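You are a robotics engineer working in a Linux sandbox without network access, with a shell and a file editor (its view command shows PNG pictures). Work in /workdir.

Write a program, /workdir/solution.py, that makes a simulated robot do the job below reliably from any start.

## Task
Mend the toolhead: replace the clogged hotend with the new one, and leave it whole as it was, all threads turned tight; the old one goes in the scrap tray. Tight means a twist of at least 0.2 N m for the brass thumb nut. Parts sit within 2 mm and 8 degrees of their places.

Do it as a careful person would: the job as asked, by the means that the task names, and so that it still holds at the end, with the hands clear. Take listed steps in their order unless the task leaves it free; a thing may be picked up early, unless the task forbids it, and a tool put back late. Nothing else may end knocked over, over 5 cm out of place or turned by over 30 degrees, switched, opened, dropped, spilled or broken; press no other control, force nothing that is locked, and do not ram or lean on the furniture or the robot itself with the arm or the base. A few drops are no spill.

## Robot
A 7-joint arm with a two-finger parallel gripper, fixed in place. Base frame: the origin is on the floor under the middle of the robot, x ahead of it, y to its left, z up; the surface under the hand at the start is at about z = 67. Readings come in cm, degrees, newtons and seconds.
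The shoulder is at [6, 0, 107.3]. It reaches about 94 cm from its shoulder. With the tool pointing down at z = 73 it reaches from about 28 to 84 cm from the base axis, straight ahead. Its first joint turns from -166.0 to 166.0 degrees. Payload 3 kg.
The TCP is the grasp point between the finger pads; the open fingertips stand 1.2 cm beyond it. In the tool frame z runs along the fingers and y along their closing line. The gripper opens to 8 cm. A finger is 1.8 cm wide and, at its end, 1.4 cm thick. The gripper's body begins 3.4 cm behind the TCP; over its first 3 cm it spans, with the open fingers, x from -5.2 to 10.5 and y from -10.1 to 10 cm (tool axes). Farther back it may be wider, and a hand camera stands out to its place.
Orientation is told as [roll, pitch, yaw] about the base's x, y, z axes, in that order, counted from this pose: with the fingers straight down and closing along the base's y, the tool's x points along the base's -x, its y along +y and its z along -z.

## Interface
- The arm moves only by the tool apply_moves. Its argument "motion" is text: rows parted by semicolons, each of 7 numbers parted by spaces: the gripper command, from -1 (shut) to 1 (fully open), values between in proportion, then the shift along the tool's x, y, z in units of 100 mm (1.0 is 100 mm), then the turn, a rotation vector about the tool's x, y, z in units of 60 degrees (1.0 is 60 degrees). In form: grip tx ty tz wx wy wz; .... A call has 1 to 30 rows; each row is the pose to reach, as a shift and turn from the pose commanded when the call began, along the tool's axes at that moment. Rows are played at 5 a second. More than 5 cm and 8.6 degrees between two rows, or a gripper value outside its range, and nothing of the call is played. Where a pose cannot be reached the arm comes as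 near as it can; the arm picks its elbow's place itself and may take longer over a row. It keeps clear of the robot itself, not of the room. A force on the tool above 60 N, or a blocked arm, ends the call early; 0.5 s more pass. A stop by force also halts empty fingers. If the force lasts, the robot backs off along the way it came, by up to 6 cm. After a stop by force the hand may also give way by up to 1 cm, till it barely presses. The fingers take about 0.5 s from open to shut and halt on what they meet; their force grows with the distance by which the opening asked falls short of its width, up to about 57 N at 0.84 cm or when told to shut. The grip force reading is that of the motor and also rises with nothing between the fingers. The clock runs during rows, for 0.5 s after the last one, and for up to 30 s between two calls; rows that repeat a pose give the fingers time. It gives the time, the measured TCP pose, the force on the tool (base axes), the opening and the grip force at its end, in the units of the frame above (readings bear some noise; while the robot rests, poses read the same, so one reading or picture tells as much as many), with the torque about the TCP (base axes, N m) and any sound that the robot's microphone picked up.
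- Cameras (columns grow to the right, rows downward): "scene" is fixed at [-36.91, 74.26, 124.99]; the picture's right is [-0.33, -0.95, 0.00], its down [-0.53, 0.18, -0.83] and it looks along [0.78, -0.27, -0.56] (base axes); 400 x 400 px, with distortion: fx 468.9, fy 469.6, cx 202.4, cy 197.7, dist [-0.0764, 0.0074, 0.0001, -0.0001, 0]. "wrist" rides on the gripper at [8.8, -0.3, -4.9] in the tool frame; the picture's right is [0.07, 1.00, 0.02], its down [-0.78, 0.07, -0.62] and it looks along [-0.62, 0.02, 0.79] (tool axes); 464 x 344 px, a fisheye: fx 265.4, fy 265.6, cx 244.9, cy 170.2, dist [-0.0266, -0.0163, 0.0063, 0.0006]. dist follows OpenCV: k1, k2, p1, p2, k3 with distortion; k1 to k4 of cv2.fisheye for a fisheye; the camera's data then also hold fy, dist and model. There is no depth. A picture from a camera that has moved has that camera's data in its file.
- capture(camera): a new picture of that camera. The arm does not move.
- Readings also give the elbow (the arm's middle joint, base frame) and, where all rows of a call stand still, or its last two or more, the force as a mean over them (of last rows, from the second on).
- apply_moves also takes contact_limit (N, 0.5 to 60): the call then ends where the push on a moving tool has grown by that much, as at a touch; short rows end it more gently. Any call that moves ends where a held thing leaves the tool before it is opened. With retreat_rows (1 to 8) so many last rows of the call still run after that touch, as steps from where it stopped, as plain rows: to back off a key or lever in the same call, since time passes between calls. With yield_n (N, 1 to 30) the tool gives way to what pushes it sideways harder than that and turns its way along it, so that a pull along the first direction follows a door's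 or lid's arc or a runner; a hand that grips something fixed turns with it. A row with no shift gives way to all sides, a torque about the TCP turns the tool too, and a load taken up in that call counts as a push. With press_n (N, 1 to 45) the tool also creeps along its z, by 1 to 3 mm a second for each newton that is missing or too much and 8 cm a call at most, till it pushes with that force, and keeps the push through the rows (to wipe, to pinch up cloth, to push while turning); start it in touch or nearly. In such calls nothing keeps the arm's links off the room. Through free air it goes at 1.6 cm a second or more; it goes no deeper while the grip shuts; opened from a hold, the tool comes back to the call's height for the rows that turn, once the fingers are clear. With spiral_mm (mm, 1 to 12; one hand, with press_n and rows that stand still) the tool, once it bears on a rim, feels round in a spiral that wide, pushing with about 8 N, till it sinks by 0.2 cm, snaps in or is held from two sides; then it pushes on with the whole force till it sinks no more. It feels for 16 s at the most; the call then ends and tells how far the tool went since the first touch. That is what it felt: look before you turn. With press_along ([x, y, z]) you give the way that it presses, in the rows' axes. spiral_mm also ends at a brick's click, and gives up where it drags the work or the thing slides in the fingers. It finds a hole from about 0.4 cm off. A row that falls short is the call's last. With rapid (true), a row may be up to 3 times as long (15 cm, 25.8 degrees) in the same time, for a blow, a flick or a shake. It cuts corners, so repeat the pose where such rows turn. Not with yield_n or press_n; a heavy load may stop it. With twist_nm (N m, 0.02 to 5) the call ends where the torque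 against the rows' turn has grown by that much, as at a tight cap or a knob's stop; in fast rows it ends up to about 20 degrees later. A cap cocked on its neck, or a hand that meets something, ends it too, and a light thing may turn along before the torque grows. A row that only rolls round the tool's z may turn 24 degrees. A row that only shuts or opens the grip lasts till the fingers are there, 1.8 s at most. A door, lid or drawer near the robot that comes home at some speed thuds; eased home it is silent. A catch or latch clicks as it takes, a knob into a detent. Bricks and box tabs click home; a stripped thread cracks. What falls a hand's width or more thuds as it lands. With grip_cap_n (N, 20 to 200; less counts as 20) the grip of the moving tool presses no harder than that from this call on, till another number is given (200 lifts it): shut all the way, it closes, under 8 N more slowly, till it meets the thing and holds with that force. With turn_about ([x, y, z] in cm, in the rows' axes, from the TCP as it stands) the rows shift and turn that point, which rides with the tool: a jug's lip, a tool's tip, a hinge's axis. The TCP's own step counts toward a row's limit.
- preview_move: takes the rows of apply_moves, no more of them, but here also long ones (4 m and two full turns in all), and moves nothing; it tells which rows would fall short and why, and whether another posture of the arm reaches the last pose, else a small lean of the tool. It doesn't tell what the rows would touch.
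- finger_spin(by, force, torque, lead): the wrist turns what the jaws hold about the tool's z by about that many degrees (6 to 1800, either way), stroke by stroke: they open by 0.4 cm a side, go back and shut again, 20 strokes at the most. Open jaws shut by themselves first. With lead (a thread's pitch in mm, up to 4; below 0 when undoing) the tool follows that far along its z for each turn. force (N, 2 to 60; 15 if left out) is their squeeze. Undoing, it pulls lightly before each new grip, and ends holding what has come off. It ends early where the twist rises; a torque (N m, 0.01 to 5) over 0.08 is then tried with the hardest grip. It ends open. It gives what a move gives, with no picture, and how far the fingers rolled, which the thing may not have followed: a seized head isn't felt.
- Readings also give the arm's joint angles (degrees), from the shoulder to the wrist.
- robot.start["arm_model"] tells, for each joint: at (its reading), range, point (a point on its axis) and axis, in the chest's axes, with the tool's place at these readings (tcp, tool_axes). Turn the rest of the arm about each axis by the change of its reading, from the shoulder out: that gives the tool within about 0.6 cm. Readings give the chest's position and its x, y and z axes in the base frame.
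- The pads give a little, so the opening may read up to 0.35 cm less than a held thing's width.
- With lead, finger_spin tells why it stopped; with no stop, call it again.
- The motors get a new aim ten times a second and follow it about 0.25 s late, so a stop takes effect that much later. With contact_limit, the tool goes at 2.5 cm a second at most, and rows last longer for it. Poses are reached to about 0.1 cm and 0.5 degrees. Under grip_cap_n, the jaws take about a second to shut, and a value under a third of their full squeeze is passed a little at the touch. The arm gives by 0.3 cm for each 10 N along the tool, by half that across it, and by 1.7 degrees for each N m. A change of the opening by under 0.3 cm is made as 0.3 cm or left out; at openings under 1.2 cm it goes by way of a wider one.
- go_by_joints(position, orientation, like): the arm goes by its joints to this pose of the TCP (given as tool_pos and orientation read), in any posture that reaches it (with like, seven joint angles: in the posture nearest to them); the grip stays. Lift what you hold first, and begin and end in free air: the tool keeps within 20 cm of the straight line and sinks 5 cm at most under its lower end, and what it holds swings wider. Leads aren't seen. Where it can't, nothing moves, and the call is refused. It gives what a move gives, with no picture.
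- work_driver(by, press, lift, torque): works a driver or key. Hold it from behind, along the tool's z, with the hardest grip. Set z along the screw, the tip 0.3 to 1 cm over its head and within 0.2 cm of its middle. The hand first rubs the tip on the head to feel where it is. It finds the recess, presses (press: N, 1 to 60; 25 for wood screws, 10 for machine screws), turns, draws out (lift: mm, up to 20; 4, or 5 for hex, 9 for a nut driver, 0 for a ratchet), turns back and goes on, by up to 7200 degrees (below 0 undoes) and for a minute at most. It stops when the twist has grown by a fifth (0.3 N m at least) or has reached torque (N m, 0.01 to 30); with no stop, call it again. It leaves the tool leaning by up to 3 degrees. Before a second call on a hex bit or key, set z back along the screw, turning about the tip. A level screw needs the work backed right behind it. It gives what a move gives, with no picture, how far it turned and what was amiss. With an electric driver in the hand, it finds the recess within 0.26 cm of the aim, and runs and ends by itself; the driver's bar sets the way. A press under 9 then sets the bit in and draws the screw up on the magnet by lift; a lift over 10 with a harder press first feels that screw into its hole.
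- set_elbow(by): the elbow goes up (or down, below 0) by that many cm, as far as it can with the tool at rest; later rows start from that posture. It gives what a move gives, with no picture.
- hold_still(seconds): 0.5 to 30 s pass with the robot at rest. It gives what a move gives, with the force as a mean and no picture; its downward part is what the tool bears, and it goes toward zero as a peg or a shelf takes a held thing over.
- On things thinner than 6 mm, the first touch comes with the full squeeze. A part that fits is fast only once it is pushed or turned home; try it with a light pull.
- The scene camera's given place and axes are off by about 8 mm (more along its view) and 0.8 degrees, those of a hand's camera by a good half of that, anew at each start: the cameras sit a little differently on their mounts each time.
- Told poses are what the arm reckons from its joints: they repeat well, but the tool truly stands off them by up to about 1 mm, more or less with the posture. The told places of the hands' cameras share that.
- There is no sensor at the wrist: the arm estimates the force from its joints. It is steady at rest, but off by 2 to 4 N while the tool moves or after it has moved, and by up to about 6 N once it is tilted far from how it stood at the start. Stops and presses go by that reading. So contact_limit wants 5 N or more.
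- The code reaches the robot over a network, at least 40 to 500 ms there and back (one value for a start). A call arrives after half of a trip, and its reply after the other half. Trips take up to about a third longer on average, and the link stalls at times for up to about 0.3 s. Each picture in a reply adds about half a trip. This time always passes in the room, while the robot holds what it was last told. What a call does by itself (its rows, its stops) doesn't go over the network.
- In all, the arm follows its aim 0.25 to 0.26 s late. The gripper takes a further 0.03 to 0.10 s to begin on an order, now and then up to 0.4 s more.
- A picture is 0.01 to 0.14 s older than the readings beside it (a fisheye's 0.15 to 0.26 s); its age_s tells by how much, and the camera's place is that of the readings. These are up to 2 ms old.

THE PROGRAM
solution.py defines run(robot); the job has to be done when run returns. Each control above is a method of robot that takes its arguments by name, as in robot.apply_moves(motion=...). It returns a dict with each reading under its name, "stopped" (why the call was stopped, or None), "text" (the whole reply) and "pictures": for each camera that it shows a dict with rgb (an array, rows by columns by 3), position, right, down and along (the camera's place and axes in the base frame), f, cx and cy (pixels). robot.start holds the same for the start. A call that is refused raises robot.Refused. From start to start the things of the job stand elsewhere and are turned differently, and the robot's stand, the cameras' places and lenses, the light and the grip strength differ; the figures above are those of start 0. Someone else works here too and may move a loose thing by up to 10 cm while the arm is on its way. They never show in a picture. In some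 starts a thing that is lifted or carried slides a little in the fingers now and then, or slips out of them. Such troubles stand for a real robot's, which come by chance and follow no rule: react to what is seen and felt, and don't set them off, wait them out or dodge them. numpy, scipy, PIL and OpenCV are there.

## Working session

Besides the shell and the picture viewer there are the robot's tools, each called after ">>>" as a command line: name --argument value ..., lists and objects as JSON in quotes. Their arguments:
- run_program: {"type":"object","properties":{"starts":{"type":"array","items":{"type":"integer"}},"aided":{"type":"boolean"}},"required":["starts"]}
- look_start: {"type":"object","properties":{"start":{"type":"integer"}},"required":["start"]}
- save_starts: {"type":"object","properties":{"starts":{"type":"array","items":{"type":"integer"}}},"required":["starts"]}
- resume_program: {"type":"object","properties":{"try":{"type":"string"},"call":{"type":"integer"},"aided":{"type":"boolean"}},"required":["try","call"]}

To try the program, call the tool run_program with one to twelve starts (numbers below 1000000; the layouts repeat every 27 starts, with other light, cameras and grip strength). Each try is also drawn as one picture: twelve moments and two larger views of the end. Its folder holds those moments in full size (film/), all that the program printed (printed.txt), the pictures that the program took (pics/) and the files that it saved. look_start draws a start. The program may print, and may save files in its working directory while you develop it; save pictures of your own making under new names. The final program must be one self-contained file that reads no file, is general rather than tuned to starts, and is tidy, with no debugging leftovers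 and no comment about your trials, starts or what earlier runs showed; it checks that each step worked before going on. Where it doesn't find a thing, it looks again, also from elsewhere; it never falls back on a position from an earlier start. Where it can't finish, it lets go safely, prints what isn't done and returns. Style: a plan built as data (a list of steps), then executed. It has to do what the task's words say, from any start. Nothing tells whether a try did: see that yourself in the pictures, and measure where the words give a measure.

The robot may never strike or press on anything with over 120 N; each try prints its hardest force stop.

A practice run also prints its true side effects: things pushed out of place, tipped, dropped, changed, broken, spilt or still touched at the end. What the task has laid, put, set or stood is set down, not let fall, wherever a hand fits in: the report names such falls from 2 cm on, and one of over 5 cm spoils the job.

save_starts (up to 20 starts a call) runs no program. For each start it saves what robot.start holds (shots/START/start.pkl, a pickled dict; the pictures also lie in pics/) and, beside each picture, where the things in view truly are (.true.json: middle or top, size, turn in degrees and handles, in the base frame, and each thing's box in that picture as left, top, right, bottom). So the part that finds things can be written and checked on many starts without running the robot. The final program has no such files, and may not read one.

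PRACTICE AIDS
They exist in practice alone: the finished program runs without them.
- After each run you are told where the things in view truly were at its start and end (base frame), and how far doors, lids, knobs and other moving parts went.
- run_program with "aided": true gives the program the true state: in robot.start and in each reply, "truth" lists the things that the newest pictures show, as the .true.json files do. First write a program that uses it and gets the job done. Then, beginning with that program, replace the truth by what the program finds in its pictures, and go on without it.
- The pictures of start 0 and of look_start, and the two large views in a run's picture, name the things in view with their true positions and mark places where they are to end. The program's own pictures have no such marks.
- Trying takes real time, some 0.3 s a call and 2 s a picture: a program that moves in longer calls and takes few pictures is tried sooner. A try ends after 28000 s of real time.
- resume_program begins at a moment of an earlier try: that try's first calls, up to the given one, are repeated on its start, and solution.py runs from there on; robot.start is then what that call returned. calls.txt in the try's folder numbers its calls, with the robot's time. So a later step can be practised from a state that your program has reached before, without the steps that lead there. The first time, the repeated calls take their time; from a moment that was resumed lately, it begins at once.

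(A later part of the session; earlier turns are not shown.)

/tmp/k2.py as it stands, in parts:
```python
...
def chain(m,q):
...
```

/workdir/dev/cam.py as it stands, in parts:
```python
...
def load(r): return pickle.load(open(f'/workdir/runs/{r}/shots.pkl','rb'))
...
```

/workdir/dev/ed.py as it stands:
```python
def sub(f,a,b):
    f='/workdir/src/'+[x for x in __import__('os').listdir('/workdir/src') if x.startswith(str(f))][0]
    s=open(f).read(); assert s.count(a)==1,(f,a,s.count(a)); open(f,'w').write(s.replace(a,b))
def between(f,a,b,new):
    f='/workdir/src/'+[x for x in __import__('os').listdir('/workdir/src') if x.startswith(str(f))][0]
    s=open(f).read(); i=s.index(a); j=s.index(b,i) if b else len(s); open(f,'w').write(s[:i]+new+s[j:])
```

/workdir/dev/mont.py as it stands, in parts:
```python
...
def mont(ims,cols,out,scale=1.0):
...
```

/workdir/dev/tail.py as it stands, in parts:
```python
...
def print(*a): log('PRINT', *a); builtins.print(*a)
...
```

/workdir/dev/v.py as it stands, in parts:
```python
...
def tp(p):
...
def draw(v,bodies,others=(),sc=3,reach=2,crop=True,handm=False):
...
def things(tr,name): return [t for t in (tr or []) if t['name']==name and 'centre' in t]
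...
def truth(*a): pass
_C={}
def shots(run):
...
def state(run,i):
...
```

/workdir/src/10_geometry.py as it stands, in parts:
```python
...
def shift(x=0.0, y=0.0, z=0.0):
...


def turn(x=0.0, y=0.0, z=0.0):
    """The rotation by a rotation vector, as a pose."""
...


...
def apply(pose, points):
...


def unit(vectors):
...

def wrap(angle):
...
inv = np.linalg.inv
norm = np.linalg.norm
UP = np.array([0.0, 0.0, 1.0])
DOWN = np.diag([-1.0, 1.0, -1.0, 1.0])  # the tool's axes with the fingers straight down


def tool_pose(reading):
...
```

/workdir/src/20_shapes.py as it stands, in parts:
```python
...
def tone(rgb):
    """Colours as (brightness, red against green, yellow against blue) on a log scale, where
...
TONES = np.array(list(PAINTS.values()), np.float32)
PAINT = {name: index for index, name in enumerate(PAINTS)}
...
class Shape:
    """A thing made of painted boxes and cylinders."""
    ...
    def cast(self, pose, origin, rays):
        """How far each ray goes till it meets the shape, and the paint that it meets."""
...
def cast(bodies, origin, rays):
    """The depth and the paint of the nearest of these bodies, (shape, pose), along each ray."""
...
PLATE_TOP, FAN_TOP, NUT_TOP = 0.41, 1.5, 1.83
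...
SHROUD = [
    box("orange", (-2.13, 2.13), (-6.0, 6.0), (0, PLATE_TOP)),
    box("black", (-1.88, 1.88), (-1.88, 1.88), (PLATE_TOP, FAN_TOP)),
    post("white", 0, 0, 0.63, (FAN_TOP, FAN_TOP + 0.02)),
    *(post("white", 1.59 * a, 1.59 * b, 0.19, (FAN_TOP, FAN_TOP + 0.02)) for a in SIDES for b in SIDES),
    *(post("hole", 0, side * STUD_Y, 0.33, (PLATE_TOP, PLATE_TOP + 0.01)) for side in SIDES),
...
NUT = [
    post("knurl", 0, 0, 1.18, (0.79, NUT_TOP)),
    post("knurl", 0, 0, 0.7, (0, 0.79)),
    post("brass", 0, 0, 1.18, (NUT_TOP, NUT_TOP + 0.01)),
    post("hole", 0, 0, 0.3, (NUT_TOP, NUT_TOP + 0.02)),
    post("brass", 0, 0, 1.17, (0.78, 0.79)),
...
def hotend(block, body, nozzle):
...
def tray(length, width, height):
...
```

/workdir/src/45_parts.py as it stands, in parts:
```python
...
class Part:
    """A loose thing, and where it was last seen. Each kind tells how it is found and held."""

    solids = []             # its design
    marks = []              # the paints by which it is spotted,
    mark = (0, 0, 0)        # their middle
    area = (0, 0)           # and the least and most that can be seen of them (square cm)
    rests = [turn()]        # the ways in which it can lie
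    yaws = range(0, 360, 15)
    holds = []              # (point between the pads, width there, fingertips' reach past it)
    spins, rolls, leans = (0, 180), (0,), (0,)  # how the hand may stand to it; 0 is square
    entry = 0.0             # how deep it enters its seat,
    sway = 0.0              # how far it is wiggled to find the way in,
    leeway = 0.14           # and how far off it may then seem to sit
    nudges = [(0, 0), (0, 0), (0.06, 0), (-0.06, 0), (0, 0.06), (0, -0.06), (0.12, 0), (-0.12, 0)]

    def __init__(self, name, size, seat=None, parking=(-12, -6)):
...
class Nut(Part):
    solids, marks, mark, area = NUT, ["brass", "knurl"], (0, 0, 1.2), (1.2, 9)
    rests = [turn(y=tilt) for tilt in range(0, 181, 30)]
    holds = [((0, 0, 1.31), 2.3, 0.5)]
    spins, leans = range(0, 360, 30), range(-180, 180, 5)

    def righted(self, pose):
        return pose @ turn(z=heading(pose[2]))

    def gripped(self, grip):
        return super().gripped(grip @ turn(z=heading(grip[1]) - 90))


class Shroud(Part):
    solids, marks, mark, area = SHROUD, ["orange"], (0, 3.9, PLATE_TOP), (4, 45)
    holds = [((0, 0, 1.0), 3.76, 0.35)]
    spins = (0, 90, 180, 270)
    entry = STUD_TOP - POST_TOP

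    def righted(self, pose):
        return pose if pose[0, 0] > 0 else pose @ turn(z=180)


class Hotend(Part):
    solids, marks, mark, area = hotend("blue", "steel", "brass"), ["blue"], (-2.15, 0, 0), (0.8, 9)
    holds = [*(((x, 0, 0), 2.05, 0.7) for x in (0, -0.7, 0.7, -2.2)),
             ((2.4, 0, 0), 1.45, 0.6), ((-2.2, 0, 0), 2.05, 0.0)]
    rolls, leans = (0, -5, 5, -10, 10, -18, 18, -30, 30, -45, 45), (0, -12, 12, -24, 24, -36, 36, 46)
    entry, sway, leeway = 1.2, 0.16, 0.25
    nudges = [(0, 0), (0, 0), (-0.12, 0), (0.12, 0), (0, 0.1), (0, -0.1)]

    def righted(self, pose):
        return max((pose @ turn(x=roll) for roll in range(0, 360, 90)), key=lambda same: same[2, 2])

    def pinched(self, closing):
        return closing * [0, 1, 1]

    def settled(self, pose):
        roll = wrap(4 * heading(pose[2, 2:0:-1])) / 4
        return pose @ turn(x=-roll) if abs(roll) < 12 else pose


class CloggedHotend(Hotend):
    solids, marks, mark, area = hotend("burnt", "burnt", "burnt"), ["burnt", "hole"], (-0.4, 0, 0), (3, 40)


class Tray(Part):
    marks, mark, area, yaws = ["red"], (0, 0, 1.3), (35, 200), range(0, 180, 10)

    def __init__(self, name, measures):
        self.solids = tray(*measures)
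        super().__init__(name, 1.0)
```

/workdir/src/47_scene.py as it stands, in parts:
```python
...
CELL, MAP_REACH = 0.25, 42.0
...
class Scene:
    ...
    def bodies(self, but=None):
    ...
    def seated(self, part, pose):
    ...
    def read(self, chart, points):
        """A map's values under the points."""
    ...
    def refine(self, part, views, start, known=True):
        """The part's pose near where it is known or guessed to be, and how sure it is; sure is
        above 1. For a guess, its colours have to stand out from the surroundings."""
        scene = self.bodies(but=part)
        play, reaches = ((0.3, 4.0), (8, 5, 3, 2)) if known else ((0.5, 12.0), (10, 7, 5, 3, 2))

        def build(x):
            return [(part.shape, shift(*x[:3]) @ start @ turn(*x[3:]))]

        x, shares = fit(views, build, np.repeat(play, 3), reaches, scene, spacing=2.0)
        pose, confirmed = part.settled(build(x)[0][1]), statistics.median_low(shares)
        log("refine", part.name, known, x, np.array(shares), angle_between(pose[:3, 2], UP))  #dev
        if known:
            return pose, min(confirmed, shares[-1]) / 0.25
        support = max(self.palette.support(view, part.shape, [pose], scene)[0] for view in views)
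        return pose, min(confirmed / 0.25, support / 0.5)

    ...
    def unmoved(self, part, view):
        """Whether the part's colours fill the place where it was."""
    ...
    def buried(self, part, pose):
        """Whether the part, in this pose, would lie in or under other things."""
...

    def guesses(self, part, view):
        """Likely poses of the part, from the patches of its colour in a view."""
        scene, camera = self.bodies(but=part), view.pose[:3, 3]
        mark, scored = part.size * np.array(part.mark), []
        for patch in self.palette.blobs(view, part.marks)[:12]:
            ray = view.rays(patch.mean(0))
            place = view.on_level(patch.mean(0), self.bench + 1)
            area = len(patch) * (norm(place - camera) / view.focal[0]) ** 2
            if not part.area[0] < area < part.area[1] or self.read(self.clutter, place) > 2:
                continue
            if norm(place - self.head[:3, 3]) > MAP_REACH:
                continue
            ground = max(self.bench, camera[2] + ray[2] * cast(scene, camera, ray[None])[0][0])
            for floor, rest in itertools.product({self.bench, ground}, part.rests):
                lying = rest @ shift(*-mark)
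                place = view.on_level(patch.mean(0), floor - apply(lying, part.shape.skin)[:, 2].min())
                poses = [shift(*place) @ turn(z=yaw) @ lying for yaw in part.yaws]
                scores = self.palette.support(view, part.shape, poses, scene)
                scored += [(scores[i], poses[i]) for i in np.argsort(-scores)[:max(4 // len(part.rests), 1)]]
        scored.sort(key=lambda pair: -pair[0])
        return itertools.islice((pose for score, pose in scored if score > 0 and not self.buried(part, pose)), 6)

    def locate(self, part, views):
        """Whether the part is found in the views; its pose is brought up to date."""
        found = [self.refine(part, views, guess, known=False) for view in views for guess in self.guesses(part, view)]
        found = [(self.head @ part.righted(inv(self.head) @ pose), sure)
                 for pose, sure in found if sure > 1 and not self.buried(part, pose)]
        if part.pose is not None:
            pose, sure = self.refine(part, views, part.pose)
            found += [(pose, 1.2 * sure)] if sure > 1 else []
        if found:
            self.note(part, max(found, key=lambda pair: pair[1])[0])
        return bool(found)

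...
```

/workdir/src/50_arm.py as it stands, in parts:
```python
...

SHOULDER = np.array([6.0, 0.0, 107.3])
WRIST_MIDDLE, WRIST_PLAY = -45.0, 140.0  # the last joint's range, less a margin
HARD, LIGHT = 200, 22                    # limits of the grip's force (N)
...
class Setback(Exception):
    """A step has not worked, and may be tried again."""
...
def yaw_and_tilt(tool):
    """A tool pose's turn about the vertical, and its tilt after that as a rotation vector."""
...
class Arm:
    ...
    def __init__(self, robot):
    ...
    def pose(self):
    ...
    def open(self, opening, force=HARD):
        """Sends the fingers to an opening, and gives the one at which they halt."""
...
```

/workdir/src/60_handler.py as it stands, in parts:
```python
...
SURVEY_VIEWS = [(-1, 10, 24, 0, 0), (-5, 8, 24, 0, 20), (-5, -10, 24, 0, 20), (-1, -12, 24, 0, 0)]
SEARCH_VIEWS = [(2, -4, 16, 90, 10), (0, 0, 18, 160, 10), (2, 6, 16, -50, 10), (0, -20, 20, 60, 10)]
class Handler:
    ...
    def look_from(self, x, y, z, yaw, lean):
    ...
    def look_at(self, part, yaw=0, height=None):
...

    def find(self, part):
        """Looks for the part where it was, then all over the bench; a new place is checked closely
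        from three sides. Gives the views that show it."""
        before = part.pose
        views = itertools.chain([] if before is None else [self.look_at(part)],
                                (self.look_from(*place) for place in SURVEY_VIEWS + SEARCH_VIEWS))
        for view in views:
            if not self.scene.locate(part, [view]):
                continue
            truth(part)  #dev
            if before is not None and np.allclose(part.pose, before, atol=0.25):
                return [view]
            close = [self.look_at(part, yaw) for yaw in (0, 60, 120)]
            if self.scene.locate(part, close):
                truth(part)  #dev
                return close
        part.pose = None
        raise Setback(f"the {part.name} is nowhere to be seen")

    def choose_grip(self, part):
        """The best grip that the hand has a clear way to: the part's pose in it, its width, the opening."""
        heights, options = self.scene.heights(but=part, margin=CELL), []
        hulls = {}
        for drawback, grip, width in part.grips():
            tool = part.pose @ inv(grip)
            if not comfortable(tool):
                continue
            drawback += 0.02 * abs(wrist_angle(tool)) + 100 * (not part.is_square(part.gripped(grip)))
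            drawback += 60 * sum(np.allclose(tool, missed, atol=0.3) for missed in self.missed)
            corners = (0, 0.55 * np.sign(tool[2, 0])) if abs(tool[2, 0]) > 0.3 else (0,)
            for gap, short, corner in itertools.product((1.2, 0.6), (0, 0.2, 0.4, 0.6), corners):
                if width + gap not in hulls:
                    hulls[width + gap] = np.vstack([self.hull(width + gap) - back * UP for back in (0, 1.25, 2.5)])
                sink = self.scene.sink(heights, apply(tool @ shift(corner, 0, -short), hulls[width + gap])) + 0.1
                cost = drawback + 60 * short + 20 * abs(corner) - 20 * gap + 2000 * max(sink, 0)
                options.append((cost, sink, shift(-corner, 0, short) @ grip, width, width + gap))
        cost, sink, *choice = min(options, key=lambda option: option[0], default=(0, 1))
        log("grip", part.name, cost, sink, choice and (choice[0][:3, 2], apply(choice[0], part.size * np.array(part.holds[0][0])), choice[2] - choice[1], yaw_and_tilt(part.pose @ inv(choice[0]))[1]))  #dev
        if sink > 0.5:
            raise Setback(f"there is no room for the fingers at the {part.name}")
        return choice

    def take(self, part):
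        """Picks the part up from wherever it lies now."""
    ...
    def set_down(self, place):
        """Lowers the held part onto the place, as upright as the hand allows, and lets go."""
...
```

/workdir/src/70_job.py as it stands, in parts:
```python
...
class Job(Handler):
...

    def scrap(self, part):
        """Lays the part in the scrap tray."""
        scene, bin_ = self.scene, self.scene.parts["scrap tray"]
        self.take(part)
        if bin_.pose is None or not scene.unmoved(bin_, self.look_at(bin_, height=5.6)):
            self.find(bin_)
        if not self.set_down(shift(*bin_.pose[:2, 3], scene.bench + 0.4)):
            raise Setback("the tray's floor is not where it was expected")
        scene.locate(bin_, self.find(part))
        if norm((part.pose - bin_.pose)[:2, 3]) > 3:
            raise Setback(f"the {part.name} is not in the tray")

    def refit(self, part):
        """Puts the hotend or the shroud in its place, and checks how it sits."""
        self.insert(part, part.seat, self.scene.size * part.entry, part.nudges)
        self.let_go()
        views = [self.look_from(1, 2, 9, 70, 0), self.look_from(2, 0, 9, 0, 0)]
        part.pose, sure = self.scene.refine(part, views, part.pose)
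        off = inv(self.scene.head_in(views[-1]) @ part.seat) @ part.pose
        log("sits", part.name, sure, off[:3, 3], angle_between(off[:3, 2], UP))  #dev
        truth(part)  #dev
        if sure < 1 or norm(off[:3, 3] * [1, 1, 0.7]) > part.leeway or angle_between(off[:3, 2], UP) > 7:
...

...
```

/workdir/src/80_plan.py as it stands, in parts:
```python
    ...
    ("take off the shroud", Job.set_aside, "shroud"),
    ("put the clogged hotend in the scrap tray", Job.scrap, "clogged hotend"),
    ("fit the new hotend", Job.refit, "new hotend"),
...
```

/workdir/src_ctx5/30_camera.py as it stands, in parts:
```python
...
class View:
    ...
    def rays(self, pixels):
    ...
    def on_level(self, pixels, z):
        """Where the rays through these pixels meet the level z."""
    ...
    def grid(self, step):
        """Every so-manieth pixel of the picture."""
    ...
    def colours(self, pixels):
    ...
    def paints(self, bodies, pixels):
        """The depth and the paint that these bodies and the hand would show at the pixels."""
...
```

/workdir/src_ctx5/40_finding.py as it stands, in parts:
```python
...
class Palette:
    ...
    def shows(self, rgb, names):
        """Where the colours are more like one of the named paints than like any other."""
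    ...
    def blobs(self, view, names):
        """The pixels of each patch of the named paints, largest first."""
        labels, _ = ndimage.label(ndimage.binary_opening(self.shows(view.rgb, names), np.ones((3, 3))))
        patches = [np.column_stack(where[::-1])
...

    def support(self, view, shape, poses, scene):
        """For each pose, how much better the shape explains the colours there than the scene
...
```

```bash
cd /workdir && cat > /tmp/e5.py <<'EOF'
exec(open('/workdir/dev/ed.py').read())
sub(45,'''    marks = []              # the paints by which it is spotted,
    mark = (0, 0, 0)        # their middle
    area = (0, 0)           # and the least and most that can be seen of them (square cm)
''','''    marks = []              # the paints by which it is spotted,
    middles = []            # where a patch of them may have its middle,
    area = (0, 0)           # and how small and large it may be (square cm)
    least = 0.25            # the share of its outline that has to be seen
''')
sub(45,'''    solids, marks, mark, area = NUT, ["brass", "knurl"], (0, 0, 1.2), (1.2, 9)''','''    solids, marks, middles, area = NUT, ["brass", "knurl"], [(0, 0, 1.2)], (1.2, 9)''')
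sub(45,'''    solids, marks, mark, area = SHROUD, ["orange"], (0, 3.9, PLATE_TOP), (4, 45)
''','''    solids, marks, area, least = SHROUD, ["orange"], (6, 60), 0.4
    middles = [(0, 0, PLATE_TOP), (0, 3.9, PLATE_TOP)]
''')
sub(45,'''    solids, marks, mark, area = hotend("blue", "steel", "brass"), ["blue"], (-2.15, 0, 0), (0.8, 9)''','''    solids, marks, middles, area = hotend("blue", "steel", "brass"), ["blue"], [(-2.15, 0, 0)], (0.8, 9)''')
sub(45,'''    solids, marks, mark, area = hotend("burnt", "burnt", "burnt"), ["burnt", "hole"], (-0.4, 0, 0), (3, 40)
''','''    solids, marks, area = hotend("burnt", "burnt", "burnt"), ["burnt", "hole"], (3, 40)
    middles = [(-0.4, 0, 0), (-2.0, 0, 0)]
''')
sub(45,'''    marks, mark, area, yaws = ["red"], (0, 0, 1.3), (35, 200), range(0, 180, 10)''','''    marks, middles, area, least, yaws = ["red"], [(0, 0, 1.3)], (35, 200), 0.4, range(0, 180, 10)''')
sub(47,'''            return pose, min(confirmed, shares[-1]) / 0.25''','''            return pose, min(confirmed, shares[-1]) / part.least''')
sub(47,'''min(confirmed / 0.25, support / 0.5)''','''min(confirmed / part.least, support / 0.5)''')
between(47,'    def guesses(self, part, view):','    def locate(','''    def guesses(self, part, view):
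        """Likely poses of the part, from the patches of its colour in a view."""
        scene, camera, scored = self.bodies(but=part), view.pose[:3, 3], []
        ways = [rest @ shift(*-part.size * np.array(middle)) for rest in part.rests for middle in part.middles]
        for patch in self.palette.blobs(view, part.marks)[:12]:
            ray = view.rays(patch.mean(0))
            place = view.on_level(patch.mean(0), self.bench + 1)
            area = len(patch) * (norm(place - camera) / view.focal[0]) ** 2
            if not part.area[0] < area < part.area[1] or ray[2] > -0.55:
                continue
            if self.read(self.clutter, place) > 2 or norm(place - self.head[:3, 3]) > MAP_REACH:
                continue
            ground = max(self.bench, camera[2] + ray[2] * cast(scene, camera, ray[None])[0][0])
            for floor, lying in itertools.product({self.bench, ground}, ways):
                place = view.on_level(patch.mean(0), floor - apply(lying, part.shape.skin)[:, 2].min())
                poses = [shift(*place) @ turn(z=yaw) @ lying for yaw in part.yaws]
                scores = self.palette.support(view, part.shape, poses, scene)
                scored += [(scores[i], poses[i]) for i in np.argsort(-scores)[:max(4 // len(part.rests), 1)]]
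        scored.sort(key=lambda pair: -pair[0])
        return itertools.islice((pose for score, pose in scored if score > 0 and not self.buried(part, pose)), 8)

''')
EOF
python /tmp/e5.py && time python dev/evalfind.py '03[13]' "shroud,clogged hotend,new hotend,scrap tray" && python -c "
import pickle
for r in pickle.load(open('/tmp/evalfind.pkl','rb')):
    if r[3]<0 or r[3]>0.9: print(*r[:6])
" | sort -k3,3 -s
```

```text
shroud 85 none 10 good 65 near 5 false 5 t 0.48
clogged hotend 71 none 3 good 58 near 7 false 3 t 0.71
new hotend 114 none 3 good 105 near 5 false 1 t 0.31
scrap tray 48 none 2 good 41 near 5 false 0 t 0.45
031_start21 26 clogged hotend 2.2 15 [ 0.2 14.4  1.4]
031_start21 27 clogged hotend 2.37 15 [ 0.2 14.4  1.4]
031_start221 29 clogged hotend -1 15 [-6.6 10.2  0.9]
033_start19 71 clogged hotend 3.1 14 [ 0.5 18.2  1.6]
033_start211 25 clogged hotend -1 30 [0.1 1.7 2.7]
033_start211 26 clogged hotend 33.65 32 [0.1 1.7 2.7]
033_start211 30 clogged hotend 36.58 34 [0.1 1.7 2.7]
033_start224 36 clogged hotend 1.32 13 [7.7 8.2 0.9]
033_start224 37 clogged hotend 1.1 15 [ 4.5 12.7  1.3]
033_start23 43 clogged hotend -1 14 [ 1.4 19.8  1.4]
033_start237 48 clogged hotend 1.0 18 [-7.5 15.5  1.5]
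033_start26 24 clogged hotend 1.22 15 [ 6.3 10.8  1.2]
031_start20 43 new hotend 4.21 11 [14.1 -1.5  1.1]
033_start211 23 new hotend -1 16 [ -9.2 -10.8   1.2]
033_start211 35 new hotend -1 18 [ -9.2 -10.8   1.2]
033_start211 48 new hotend 1.46 14 [-1.8 -0.   2.7]
033_start213 22 new hotend -1 22 [  7.8 -16.2   1. ]
033_start226 17 new hotend 1.05 27 [  5.6 -16.4   1.2]
031_start221 15 scrap tray 1.3 15 [-0.3 14.4  1.3]
031_start25 29 scrap tray 1.03 15 [ 0.4 15.1  1.2]
033_start211 39 scrap tray -1 12 [-0.7 18.9  1.4]
033_start23 38 scrap tray 2.65 12 [ 0.7 18.6  1.3]
033_start23 39 scrap tray 2.66 12 [ 0.7 18.6  1.3]
033_start237 48 scrap tray -1 18 [-7.8 15.4  1.3]
031_start19 30 shroud -1 21 [-14.9   0.1   0.8]
031_start19 34 shroud 7.73 20 [-14.9   0.1   0.8]
031_start2 41 shroud -1 18 [-12.9   0.    0.8]
031_start20 51 shroud 1.14 19 [-13.8   0.1   0.8]
031_start221 28 shroud 1.21 17 [-10.   -0.1   0.6]
031_start221 30 shroud -1 15 [-10.   -0.1   0.6]
031_start221 33 shroud 1.47 17 [-10.   -0.1   0.6]
031_start224 46 shroud -1 17 [-10.8  -0.1   0.7]
031_start224 116 shroud -1 12 [ 4.3 -3.5  3. ]
031_start224 124 shroud 3.7 28 [ 4.4 -5.2  4. ]
031_start224 125 shroud 3.56 28 [ 4.4 -5.2  4. ]
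031_start224 126 shroud 3.71 28 [ 4.4 -5.2  4. ]
031_start224 127 shroud 3.73 28 [ 4.4 -5.2  4. ]
031_start25 45 shroud -1 14 [-13.2  -0.    0.6]
033_start19 37 shroud -1 21 [-15.    0.    0.8]
033_start19 41 shroud 1.14 16 [-15.    0.    0.8]
033_start2 44 shroud -1 18 [-12.9   0.    0.8]
033_start23 88 shroud 1.57 16 [-11.1  -0.    0.8]
033_start23 96 shroud -1 17 [-11.1  -0.    0.8]
033_start23 108 shroud -1 17 [-8.9  0.   0.8]
real	1m40.607s
user	3m16.029s
sys	0m1.652s
```

```bash
cd /workdir && cat > /tmp/t6.py <<'EOF'
exec(open('/workdir/dev/v.py').read())
ims=[]
for run,i,name in (('031_start19',30,'shroud'),('031_start19',34,'shroud'),('031_start2',41,'shroud'),('033_start23',108,'shroud'),('031_start221',30,'shroud'),('031_start224',124,'shroud'),('033_start211',23,'new hotend'),('033_start211',35,'new hotend'),('033_start213',22,'new hotend'),('033_start211',26,'clogged hotend'),('033_start23',43,'clogged hotend'),('031_start21',26,'clogged hotend')):
    v,sc=state(run,i); part=sc.parts[name]; part.pose=None; sc.locate(part,[v])
    im=draw(v,[(part.shape,part.pose)] if part.pose is not None else [],sc.bodies(but=part),sc=1,crop=False)
    m=np.uint8(sc.palette.shows(v.rgb,part.marks)); cv2.drawContours(im,cv2.findContours(cv2.morphologyEx(m,cv2.MORPH_OPEN,np.ones((3,3))),0,1)[0],-1,(0,255,255),1); ims.append(im)
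mont(ims,3,'/tmp/m.png')
EOF
python /tmp/t6.py
```

```text
(no output)
```

View /tmp/m.png

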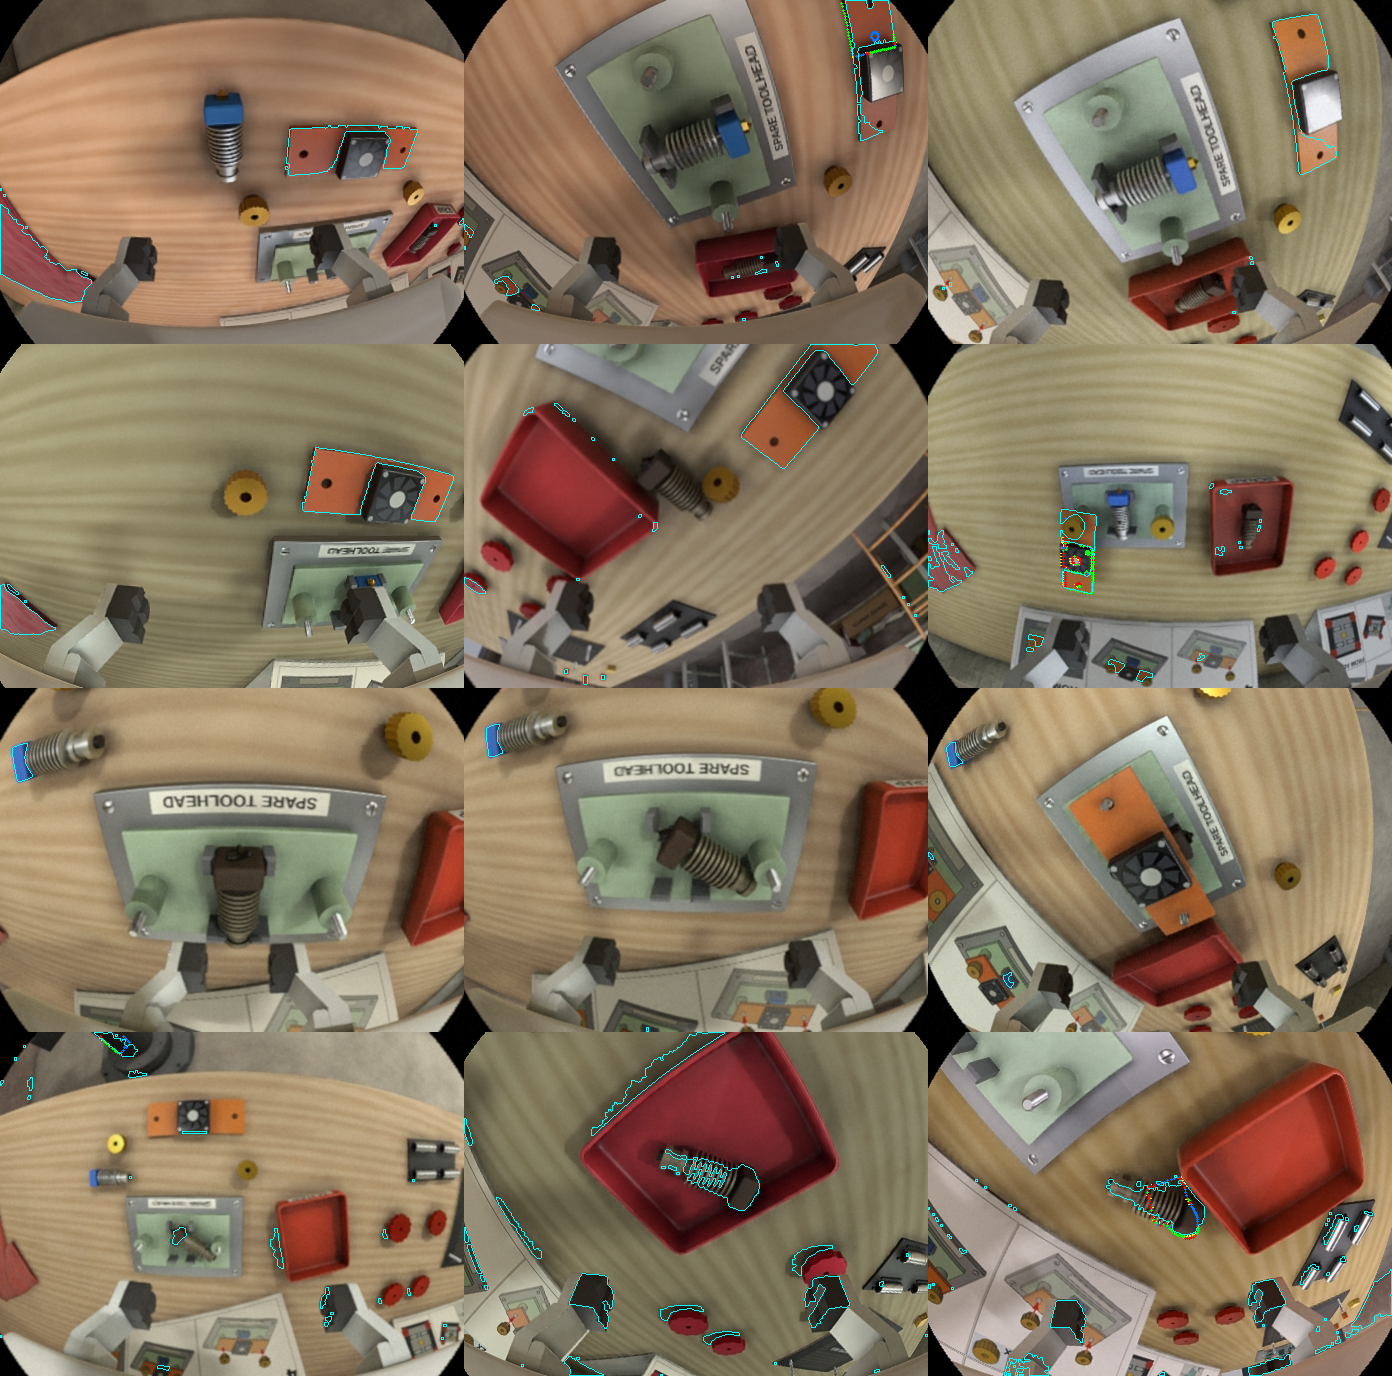

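```bash
cd /workdir && cat > /tmp/e6.py <<'EOF'
exec(open('/workdir/dev/ed.py').read())
sub(47,'''            ray = view.rays(patch.mean(0))
            place = view.on_level(patch.mean(0), self.bench + 1)
            area = len(patch) * (norm(place - camera) / view.focal[0]) ** 2
            if not part.area[0] < area < part.area[1] or ray[2] > -0.55:
                continue
            if self.read(self.clutter, place) > 2 or norm(place - self.head[:3, 3]) > MAP_REACH:
                continue
''','''            middle, _ = cv2.minEnclosingCircle(np.float32(view.on_level(patch, self.bench + 1)[:, :2]))
            place = np.array([*middle, self.bench + 1])
            ray, area = unit(place - camera), len(patch) * (norm(place - camera) / view.focal[0]) ** 2
            if not (part.area[0] < area < part.area[1] and ray[2] < -0.55 and self.at_hand(place)):
                continue
''')
sub(47,'''                place = view.on_level(patch.mean(0), floor - apply(lying, part.shape.skin)[:, 2].min())
''','''                place = camera + ray * (floor - apply(lying, part.shape.skin)[:, 2].min() - camera[2]) / ray[2]
''')
sub(47,'''    def guesses(self, part, view):''','''    def at_hand(self, place):
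        """Whether a place on the bench is on the map, clear of the leaflets and in the arm's reach."""
        return (norm(place - self.head[:3, 3]) < MAP_REACH and self.read(self.clutter, place) < 2
                and norm((place - SHOULDER)[:2]) < ARM_REACH)

    def guesses(self, part, view):''')
sub(50,'''SHOULDER = np.array([6.0, 0.0, 107.3])
''','')
sub(10,'''DOWN = np.diag([-1.0, 1.0, -1.0, 1.0])  # the tool's axes with the fingers straight down
''','''DOWN = np.diag([-1.0, 1.0, -1.0, 1.0])  # the tool's axes with the fingers straight down
SHOULDER, ARM_REACH = np.array([6.0, 0.0, 107.3]), 90.0
''')
between(60,'    def find(self, part):','    def choose_grip','''    def find(self, part):
        """Looks for the part where it was, then all over the bench; a new place is checked closely
        from three sides. Gives the views that show it."""
        before = part.pose
        try:
            first = [] if before is None else [self.look_at(part)]
            for view in itertools.chain(first, (self.look_from(*place) for place in SURVEY_VIEWS + SEARCH_VIEWS)):
                if not self.scene.locate(part, [view]):
                    continue
                truth(part)  #dev
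                if before is not None and np.allclose(part.pose, before, atol=0.25):
                    return [view]
                close = [self.look_at(part, yaw) for yaw in (0, 60, 120)]
                if self.scene.locate(part, close):
                    truth(part)  #dev
                    return close
                part.pose = before
            raise Setback(f"the {part.name} is nowhere to be seen")
        except Setback:
            part.pose = None
            raise

''')
between(70,'    def scrap(self, part):','    def refit(','''    def in_tray(self, part, bin_):
        """Whether the part is seen to lie in the tray."""
        views = self.find(part)
        if not self.scene.locate(bin_, views):
            self.find(bin_)
        return bin_.contains(part)

    def scrap(self, part, bin_):
        """Lays the part in the tray."""
        strayed = not self.held and (part.pose is None or not self.scene.seated(part, part.pose))
        if strayed and self.in_tray(part, bin_):
            return
        self.take(part)
        if bin_.pose is None or not self.scene.unmoved(bin_, self.look_at(bin_, height=5.6)):
            self.find(bin_)
        if not self.set_down(shift(*bin_.pose[:2, 3], self.scene.bench + 0.4)):
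            raise Setback("the tray's floor is not where it was expected")
        if not self.in_tray(part, bin_):
            raise Setback(f"the {part.name} is not in the tray")

''')
sub(80,'Job.scrap, "clogged hotend")','Job.scrap, "clogged hotend", "scrap tray")')
sub(45,'''        super().__init__(name, 1.0)
''','''        super().__init__(name, 1.0)

    def contains(self, part):
        """Whether the part lies within the walls, with its middle under the rim."""
        points, corner = apply(inv(self.pose) @ part.pose, part.shape.skin), self.shape.skin.max(0)
        return np.all(np.abs(points[:, :2]) < corner[:2] + 0.4) and points[:, 2].mean() < corner[2] - 0.3
''')
EOF
python /tmp/e6.py && time python dev/evalfind.py '03[13]' && python -c "
import pickle
for r in pickle.load(open('/tmp/evalfind.pkl','rb')):
    if r[3]<0 or r[3]>1.6: print(*r[:6])
" | sort -k3,3 -s
```

```text
shroud 85 none 2 good 79 near 3 false 1 t 0.5
right nut 178 none 5 good 169 near 4 false 0 t 0.73
left nut 134 none 2 good 123 near 9 false 0 t 0.74
new hotend 114 none 3 good 106 near 4 false 1 t 0.31
clogged hotend 71 none 4 good 55 near 7 false 5 t 0.71
scrap tray 48 none 2 good 38 near 8 false 0 t 0.46
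031_start20 78 clogged hotend 13.54 28 [-1.2 17.7  1.5]
031_start21 26 clogged hotend -1 15 [ 0.2 14.4  1.4]
031_start221 30 clogged hotend 3.55 15 [-6.6 10.2  0.9]
033_start211 25 clogged hotend -1 30 [0.1 1.7 2.7]
033_start211 26 clogged hotend 32.98 32 [0.1 1.7 2.7]
033_start211 30 clogged hotend 38.71 34 [0.1 1.7 2.7]
033_start224 33 clogged hotend 1.63 23 [7.7 8.2 0.9]
033_start226 62 clogged hotend 19.58 30 [ 3.1 16.7  1.6]
033_start26 23 clogged hotend -1 15 [ 6.3 10.8  1.2]
033_start26 24 clogged hotend -1 15 [ 6.3 10.8  1.2]
031_start19 36 left nut -1 24 [-9.8  9.1  1. ]
031_start2 98 left nut -1 15 [-10.    7.8   1.2]
031_start20 43 new hotend 4.21 11 [14.1 -1.5  1.1]
033_start211 23 new hotend -1 16 [ -9.2 -10.8   1.2]
033_start211 35 new hotend -1 18 [ -9.2 -10.8   1.2]
033_start213 22 new hotend -1 22 [  7.8 -16.2   1. ]
031_start18 34 right nut -1 14 [ -8.9 -10.    1. ]
031_start25 38 right nut -1 19 [-9.2 -8.9  0.7]
031_start25 42 right nut -1 15 [-9.1 -8.9  0.7]
033_start213 21 right nut -1 19 [-9.8 -9.1  0.8]
033_start26 59 right nut -1 35 [-17.  -8.   1.]
031_start26 29 scrap tray -1 17 [ 2.  19.6  1.4]
031_start26 30 scrap tray 1.64 19 [ 2.  19.6  1.4]
033_start237 48 scrap tray -1 18 [-7.8 15.4  1.3]
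031_start19 34 shroud -1 20 [-14.9   0.1   0.8]
031_start19 37 shroud -1 14 [-14.9   0.1   0.8]
031_start224 125 shroud 4.21 28 [ 4.4 -5.2  4. ]
real	3m41.980s
user	7m4.947s
sys	0m1.688s
```

```bash
cd /workdir && cat > /tmp/t7.py <<'EOF'
exec(open('/workdir/dev/v.py').read())
import os
A=[]
for d in sorted(glob.glob('/workdir/runs/03[23]_start*')):
    run=os.path.basename(d); S=shots(run)
    for where in ('cradle','tray'):
      for i,p in enumerate(S):
        if not p.get('tray') or p['held']: continue
        H=inv(p['head']); q=p['poses']
        if q['shroud'] is None or q['clogged hotend'] is None: continue
        c=(H@q['clogged hotend'])[:3,3]; t=apply(H,p['p'])
        if norm((H@q['shroud'])[:2,3])>8 and norm(t[:2]-c[:2])<3 and (norm(c[:2])<.2 if where=='cradle' else norm((q['clogged hotend']-q['scrap tray'])[:2,3])<1):
            v,sc=state(run,i); sh=Shape(hotend('blue','steel','brass'),sc.size); part=sc.parts['clogged hotend']
            g=v.grid(1); pa=v.paints([(sh,part.pose)],g)[1]; T=tone(v.colours(g))-(sc.palette.tones[PAINT['burnt']]-TONES[PAINT['burnt']])
            b,f=T[pa==PAINT['blue']],T[pa==PAINT['steel']]
            print(run,where,np.median(b,0),np.median(f,0),np.percentile(f,75,axis=0)-np.percentile(f,25,axis=0),'bench',sc.palette.tones[0]-(sc.palette.tones[PAINT['burnt']]-TONES[PAINT['burnt']])); A.append(np.r_[np.median(b,0),np.median(f,0)]); break
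    _C.clear()
print(np.mean(A,0),np.std(A,0))
EOF
python /tmp/t7.py | tail -22
```

```text
032_start549 tray [-0.62  0.14  0.17] [-0.7   0.13  0.21] [0.41 0.12 0.12] bench [-0.13  0.1   0.28]
032_start550 cradle [-0.78  0.14  0.2 ] [-0.79  0.08  0.21] [0.33 0.03 0.08] bench [-0.37  0.1   0.36]
032_start550 tray [-0.75  0.15  0.2 ] [-0.78  0.13  0.24] [0.36 0.12 0.12] bench [-0.37  0.1   0.36]
032_start551 cradle [-0.74  0.12  0.15] [-0.66  0.08  0.17] [0.34 0.03 0.08] bench [-0.33  0.09  0.32]
032_start551 tray [-0.68  0.14  0.17] [-0.69  0.13  0.2 ] [0.36 0.12 0.1 ] bench [-0.33  0.09  0.32]
033_start19 cradle [-0.84  0.13  0.15] [-0.81  0.07  0.15] [0.35 0.04 0.09] bench [-0.24  0.17  0.28]
033_start19 tray [-0.78  0.14  0.14] [-0.81  0.14  0.17] [0.37 0.15 0.12] bench [-0.24  0.17  0.28]
033_start2 cradle [-0.65  0.1   0.16] [-0.6   0.05  0.16] [0.32 0.03 0.07] bench [-0.24  0.05  0.24]
033_start2 tray [-0.64  0.15  0.2 ] [-0.63  0.18  0.24] [0.28 0.4  0.29] bench [-0.24  0.05  0.24]
033_start211 cradle [-0.59  0.11  0.16] [-0.58  0.05  0.15] [0.26 0.02 0.06] bench [-0.09  0.1   0.19]
033_start211 tray [-0.66  0.12  0.17] [-0.56  0.09  0.18] [0.26 0.2  0.13] bench [-0.09  0.1   0.19]
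033_start224 cradle [-0.76  0.11  0.18] [-0.76  0.08  0.21] [0.32 0.02 0.05] bench [-0.18  0.09  0.31]
033_start226 cradle [-0.64  0.12  0.18] [-0.65  0.07  0.19] [0.26 0.02 0.05] bench [-0.21  0.12  0.32]
033_start226 tray [-0.7   0.13  0.19] [-0.73  0.13  0.23] [0.28 0.13 0.09] bench [-0.21  0.12  0.32]
033_start23 cradle [-0.64  0.13  0.14] [-0.7   0.07  0.17] [0.38 0.02 0.09] bench [-0.3   0.07  0.21]
033_start23 tray [-0.68  0.14  0.14] [-0.72  0.14  0.19] [0.44 0.13 0.1 ] bench [-0.3   0.07  0.21]
033_start237 cradle [-0.69  0.1   0.15] [-0.71  0.06  0.16] [0.44 0.04 0.1 ] bench [-0.11  0.11  0.22]
033_start237 tray [-0.6   0.11  0.15] [-0.67  0.12  0.2 ] [0.55 0.13 0.18] bench [-0.11  0.11  0.22]
033_start238 cradle [-0.66  0.1   0.12] [-0.7   0.04  0.12] [0.47 0.05 0.12] bench [-0.16  0.1   0.13]
033_start26 cradle [-0.6   0.11  0.13] [-0.62  0.06  0.15] [0.3  0.04 0.07] bench [-0.18  0.07  0.29]
033_start26 tray [-0.61  0.13  0.14] [-0.63  0.11  0.16] [0.29 0.12 0.08] bench [-0.18  0.07  0.29]
[-0.65  0.13  0.17 -0.66  0.1   0.19] [0.08 0.01 0.02 0.08 0.04 0.03]
```

```bash
cd /workdir && cp src/40_finding.py /tmp/40.bak && python - <<'EOF'
exec(open('/workdir/dev/ed.py').read())
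sub(40,'''ndimage.binary_opening(self.shows(view.rgb, names), np.ones((3, 3))))''','''ndimage.binary_opening(self.shows(cv2.medianBlur(view.rgb, 5), names), np.ones((3, 3))))''')
EOF
python dev/evalfind.py '03[13]' "clogged hotend"; cp /tmp/40.bak src/40_finding.py; python - <<'EOF'
exec(open('/workdir/dev/ed.py').read())
sub(40,'''ndimage.binary_opening(self.shows(view.rgb, names), np.ones((3, 3))))''','''ndimage.binary_opening(cv2.blur(np.float32(self.shows(view.rgb, names)), (7, 7)) > 0.4, np.ones((3, 3))))''')
EOF
python dev/evalfind.py '03[13]' "clogged hotend"; python -c "
import pickle
for r in pickle.load(open('/tmp/evalfind.pkl','rb')):
    if r[3]<0 or r[3]>0.7: print(*r[:6])
"; cp /tmp/40.bak src/40_finding.py
```

```text
clogged hotend 71 none 8 good 53 near 8 false 2 t 0.71
clogged hotend 71 none 7 good 51 near 8 false 5 t 0.72
031_start19 95 clogged hotend 32.63 35 [ 0.6 17.9  1.6]
031_start19 99 clogged hotend 0.9 32 [ 0.6 17.9  1.6]
031_start20 78 clogged hotend 14.86 28 [-1.2 17.7  1.5]
031_start21 24 clogged hotend 22.44 23 [ 0.2 14.4  1.4]
031_start21 26 clogged hotend -1 15 [ 0.2 14.4  1.4]
031_start21 27 clogged hotend 2.44 15 [ 0.2 14.4  1.4]
031_start221 28 clogged hotend -1 15 [-6.6 10.2  0.9]
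031_start221 30 clogged hotend -1 15 [-6.6 10.2  0.9]
033_start19 71 clogged hotend 0.9 14 [ 0.5 18.2  1.6]
033_start19 72 clogged hotend 0.94 14 [ 0.5 18.2  1.6]
033_start211 25 clogged hotend -1 30 [0.1 1.7 2.7]
033_start211 26 clogged hotend 34.54 32 [0.1 1.7 2.7]
033_start211 30 clogged hotend 36.75 34 [0.1 1.7 2.7]
033_start224 33 clogged hotend 1.33 23 [7.7 8.2 0.9]
033_start224 36 clogged hotend -1 13 [7.7 8.2 0.9]
033_start226 62 clogged hotend 0.71 30 [ 3.1 16.7  1.6]
033_start26 22 clogged hotend -1 16 [ 6.3 10.8  1.2]
033_start26 23 clogged hotend 1.89 15 [ 6.3 10.8  1.2]
033_start26 24 clogged hotend -1 15 [ 6.3 10.8  1.2]
033_start26 109 clogged hotend 0.78 30 [ 2.1 18.5  1.6]
```

```bash
cd /workdir && cat > dev/evaltriple.py <<'EOF'
import os; os.environ['OMP_NUM_THREADS']=os.environ['OPENBLAS_NUM_THREADS']='1'
exec(open('/workdir/dev/v.py').read())
import multiprocessing
N={'shroud':('fan shroud',.75),'right nut':('brass thumb nut',.915),'left nut':('brass thumb nut',.915),'new hotend':('new hotend',0),'clogged hotend':('clogged hotend',0),'scrap tray':('scrap tray',1.3)}
names=sys.argv[2].split(',') if len(sys.argv)>2 else list(N)
def one(run):
    out=[]; S=shots(run)
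    for i in range(12,len(S)-2):
        p=S[i]
        if not p.get('tray') or not p['truth']: continue
        H=inv(p['head']); ys=[yaw_and_tilt(H@tp(S[i+k]))[0] for k in range(3)]
        if max(abs(wrap(np.array(ys)-[0,60,120])))>6: continue
        vs=[state(run,i+k)[0] for k in range(3)]; sc=state(run,i)[1]
        mid=np.mean([S[i+k]['p'] for k in range(3)],0)
        part=min((q for q in sc.parts.values() if q.pose is not None and q.name!=p['held']),key=lambda q:norm((q.pose[:3,3]-mid)[:2])+abs(mid[2]-sc.bench-6-q.shape.radius))
        if part.name not in names: continue
        part.pose=None; ok=sc.locate(part,vs); ts=things(S[i+2]['truth'],N[part.name][0])+things(S[i]['truth'],N[part.name][0])
        if not ts: continue
        t=min(ts,key=lambda t:norm((mid-t['centre'])[:2]))
        out.append((run,i,part.name,round(norm(apply(part.pose,[0,0,N[part.name][1]*part.size])-t['centre']),2) if ok else -1,apply(H,t['centre']).round(1), round(sc.refine(part,vs,part.pose)[1],1) if ok else 0))
    _C.clear(); return out
runs=sorted(os.path.basename(d) for d in glob.glob(f'/workdir/runs/{sys.argv[1]}_start*'))
with multiprocessing.Pool(2) as P: R=sum(P.map(one,runs,1),[])
for n in names: print(n,[float(r[3]) for r in R if r[2]==n],'\n   sure',[float(r[5]) for r in R if r[2]==n])
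for r in R:
    if r[3]<0 or r[3]>0.45: print(*r)
EOF
time python dev/evaltriple.py '03[13]'
```

```text
shroud [0.09, 0.05, 0.07, 0.09, 0.05, 0.12, 0.16, 0.02, 0.05, 0.18, 0.2, 0.09, 0.07] 
   sure [1.9, 1.8, 2.1, 1.9, 1.7, 1.7, 1.8, 1.8, 2.2, 2.1, 2.1, 2.1, 2.1]
right nut [-1.0, -1.0, -1.0, -1.0, 0.05, 0.07, 0.09, 0.06, 0.04, 0.07, 0.05, 0.03, 0.1, 0.09, 0.09, 0.03, 0.12, 0.02, 0.13, 0.12, 0.06, 0.05, 0.05, 0.06, 0.07, 0.09, 0.05, -1.0, -1.0, -1.0, -1.0, -1.0, -1.0, -1.0, -1.0, -1.0, -1.0, 0.13, 0.12, 0.15, 0.15, 0.11, 0.1, -1.0, -1.0, -1.0, -1.0, -1.0, -1.0, -1.0, -1.0, -1.0, -1.0, 0.08, 0.05, 0.13, 0.09, 0.1, 0.05, 0.05, -1.0, 0.05, -1.0, 0.03, 0.02] 
   sure [0.0, 0.0, 0.0, 0.0, 3.3, 3.4, 3.6, 3.3, 3.2, 2.7, 2.6, 3.3, 2.4, 2.5, 2.6, 3.7, 2.4, 3.1, 2.4, 2.4, 2.5, 2.4, 3.3, 3.5, 3.4, 2.2, 3.4, 0.0, 0.0, 0.0, 0.0, 0.0, 0.0, 0.0, 0.0, 0.0, 0.0, 2.7, 2.1, 2.8, 2.6, 2.6, 3.0, 0.0, 0.0, 0.0, 0.0, 0.0, 0.0, 0.0, 0.0, 0.0, 0.0, 2.9, 3.6, 2.8, 2.6, 2.2, 3.4, 3.2, 0.0, 3.0, 0.0, 2.6, 2.5]
left nut [0.01, 0.1, 0.05, 0.11, 0.1, 0.1, 0.12, 0.16, 0.15, 0.13, 0.12, 0.06, 0.11, 0.09, 0.06, 0.04, 0.07, 0.07, 0.07, 0.09, 0.06, 0.06, 0.03, 0.08, 0.11, 0.07, 0.05, 0.07, 0.07, 0.08, 0.13, 0.09, 0.04, 0.04, 0.05] 
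   sure [3.0, 2.8, 2.6, 2.8, 2.7, 2.2, 2.6, 3.2, 2.7, 2.6, 3.4, 3.0, 3.0, 3.0, 3.1, 3.0, 2.9, 3.0, 3.1, 3.1, 2.9, 3.0, 3.0, 3.0, 3.0, 3.1, 2.9, 3.1, 3.0, 2.9, 3.0, 2.2, 3.2, 2.3, 3.0]
new hotend [0.05, 0.14, 0.08, 0.1, 0.12, 0.12, 0.11, 0.07, 0.1, 0.12, 0.18, 0.11] 
   sure [2.4, 1.6, 2.3, 2.1, 2.0, 2.3, 2.0, 2.0, 2.2, 1.7, 2.2, 1.9]
clogged hotend [0.07, 0.2, 0.18, 0.13, 0.16, 0.15, 0.41, 0.03, -1.0, -1.0, 0.12, 0.07, 0.1, 0.06, 0.03, -1.0, -1.0, 0.03, 0.03, -1.0] 
   sure [2.2, 2.3, 2.4, 1.6, 2.1, 1.8, 1.0, 2.4, 0.0, 0.0, 2.3, 2.5, 3.0, 2.2, 1.0, 0.0, 0.0, 1.0, 2.2, 0.0]
scrap tray [0.13, 0.4, 0.16, 0.17, 0.13, 0.17] 
   sure [2.1, 1.7, 1.9, 1.8, 1.7, 1.8]
031_start15 21 right nut -1 [0.  4.5 4.6] 0
031_start15 32 right nut -1 [0.  4.5 4.6] 0
031_start15 43 right nut -1 [0.  4.5 4.6] 0
031_start15 62 right nut -1 [0.  4.5 4.6] 0
031_start23 19 right nut -1 [0.  4.4 4.9] 0
031_start23 27 right nut -1 [0.  4.4 4.9] 0
031_start23 33 right nut -1 [0.  4.4 4.9] 0
031_start23 41 right nut -1 [0.  4.4 4.9] 0
031_start23 47 right nut -1 [0.  4.4 4.9] 0
031_start23 55 right nut -1 [0.  4.4 4.9] 0
031_start23 61 right nut -1 [0.  4.4 4.9] 0
031_start23 69 right nut -1 [0.  4.4 4.9] 0
031_start23 75 right nut -1 [0.  4.4 4.9] 0
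031_start23 83 right nut -1 [0.  4.4 4.9] 0
033_start15 21 right nut -1 [0.  4.5 4.7] 0
033_start15 32 right nut -1 [0.  4.5 4.7] 0
033_start15 43 right nut -1 [0.  4.5 4.7] 0
033_start15 54 right nut -1 [0.  4.5 4.7] 0
033_start15 65 right nut -1 [0.  4.5 4.7] 0
033_start15 69 right nut -1 [0.  4.5 4.7] 0
033_start15 79 right nut -1 [0.  4.5 4.7] 0
033_start15 83 right nut -1 [0.  4.5 4.7] 0
033_start15 101 right nut -1 [0.  4.5 4.7] 0
033_start15 112 right nut -1 [0.  4.5 4.7] 0
033_start211 27 clogged hotend -1 [0.1 1.7 2.7] 0
033_start211 31 clogged hotend -1 [0.1 1.7 2.7] 0
033_start23 18 right nut -1 [ 0.  -4.4  5.4] 0
033_start23 48 clogged hotend -1 [ 1.4 19.8  1.4] 0
033_start23 53 clogged hotend -1 [ 1.4 19.8  1.4] 0
033_start26 22 clogged hotend -1 [ 6.3 10.8  1.2] 0
033_start26 56 right nut -1 [-17.  -8.   1.] 0
real	4m15.775s
user	8m8.185s
sys	0m1.532s
```

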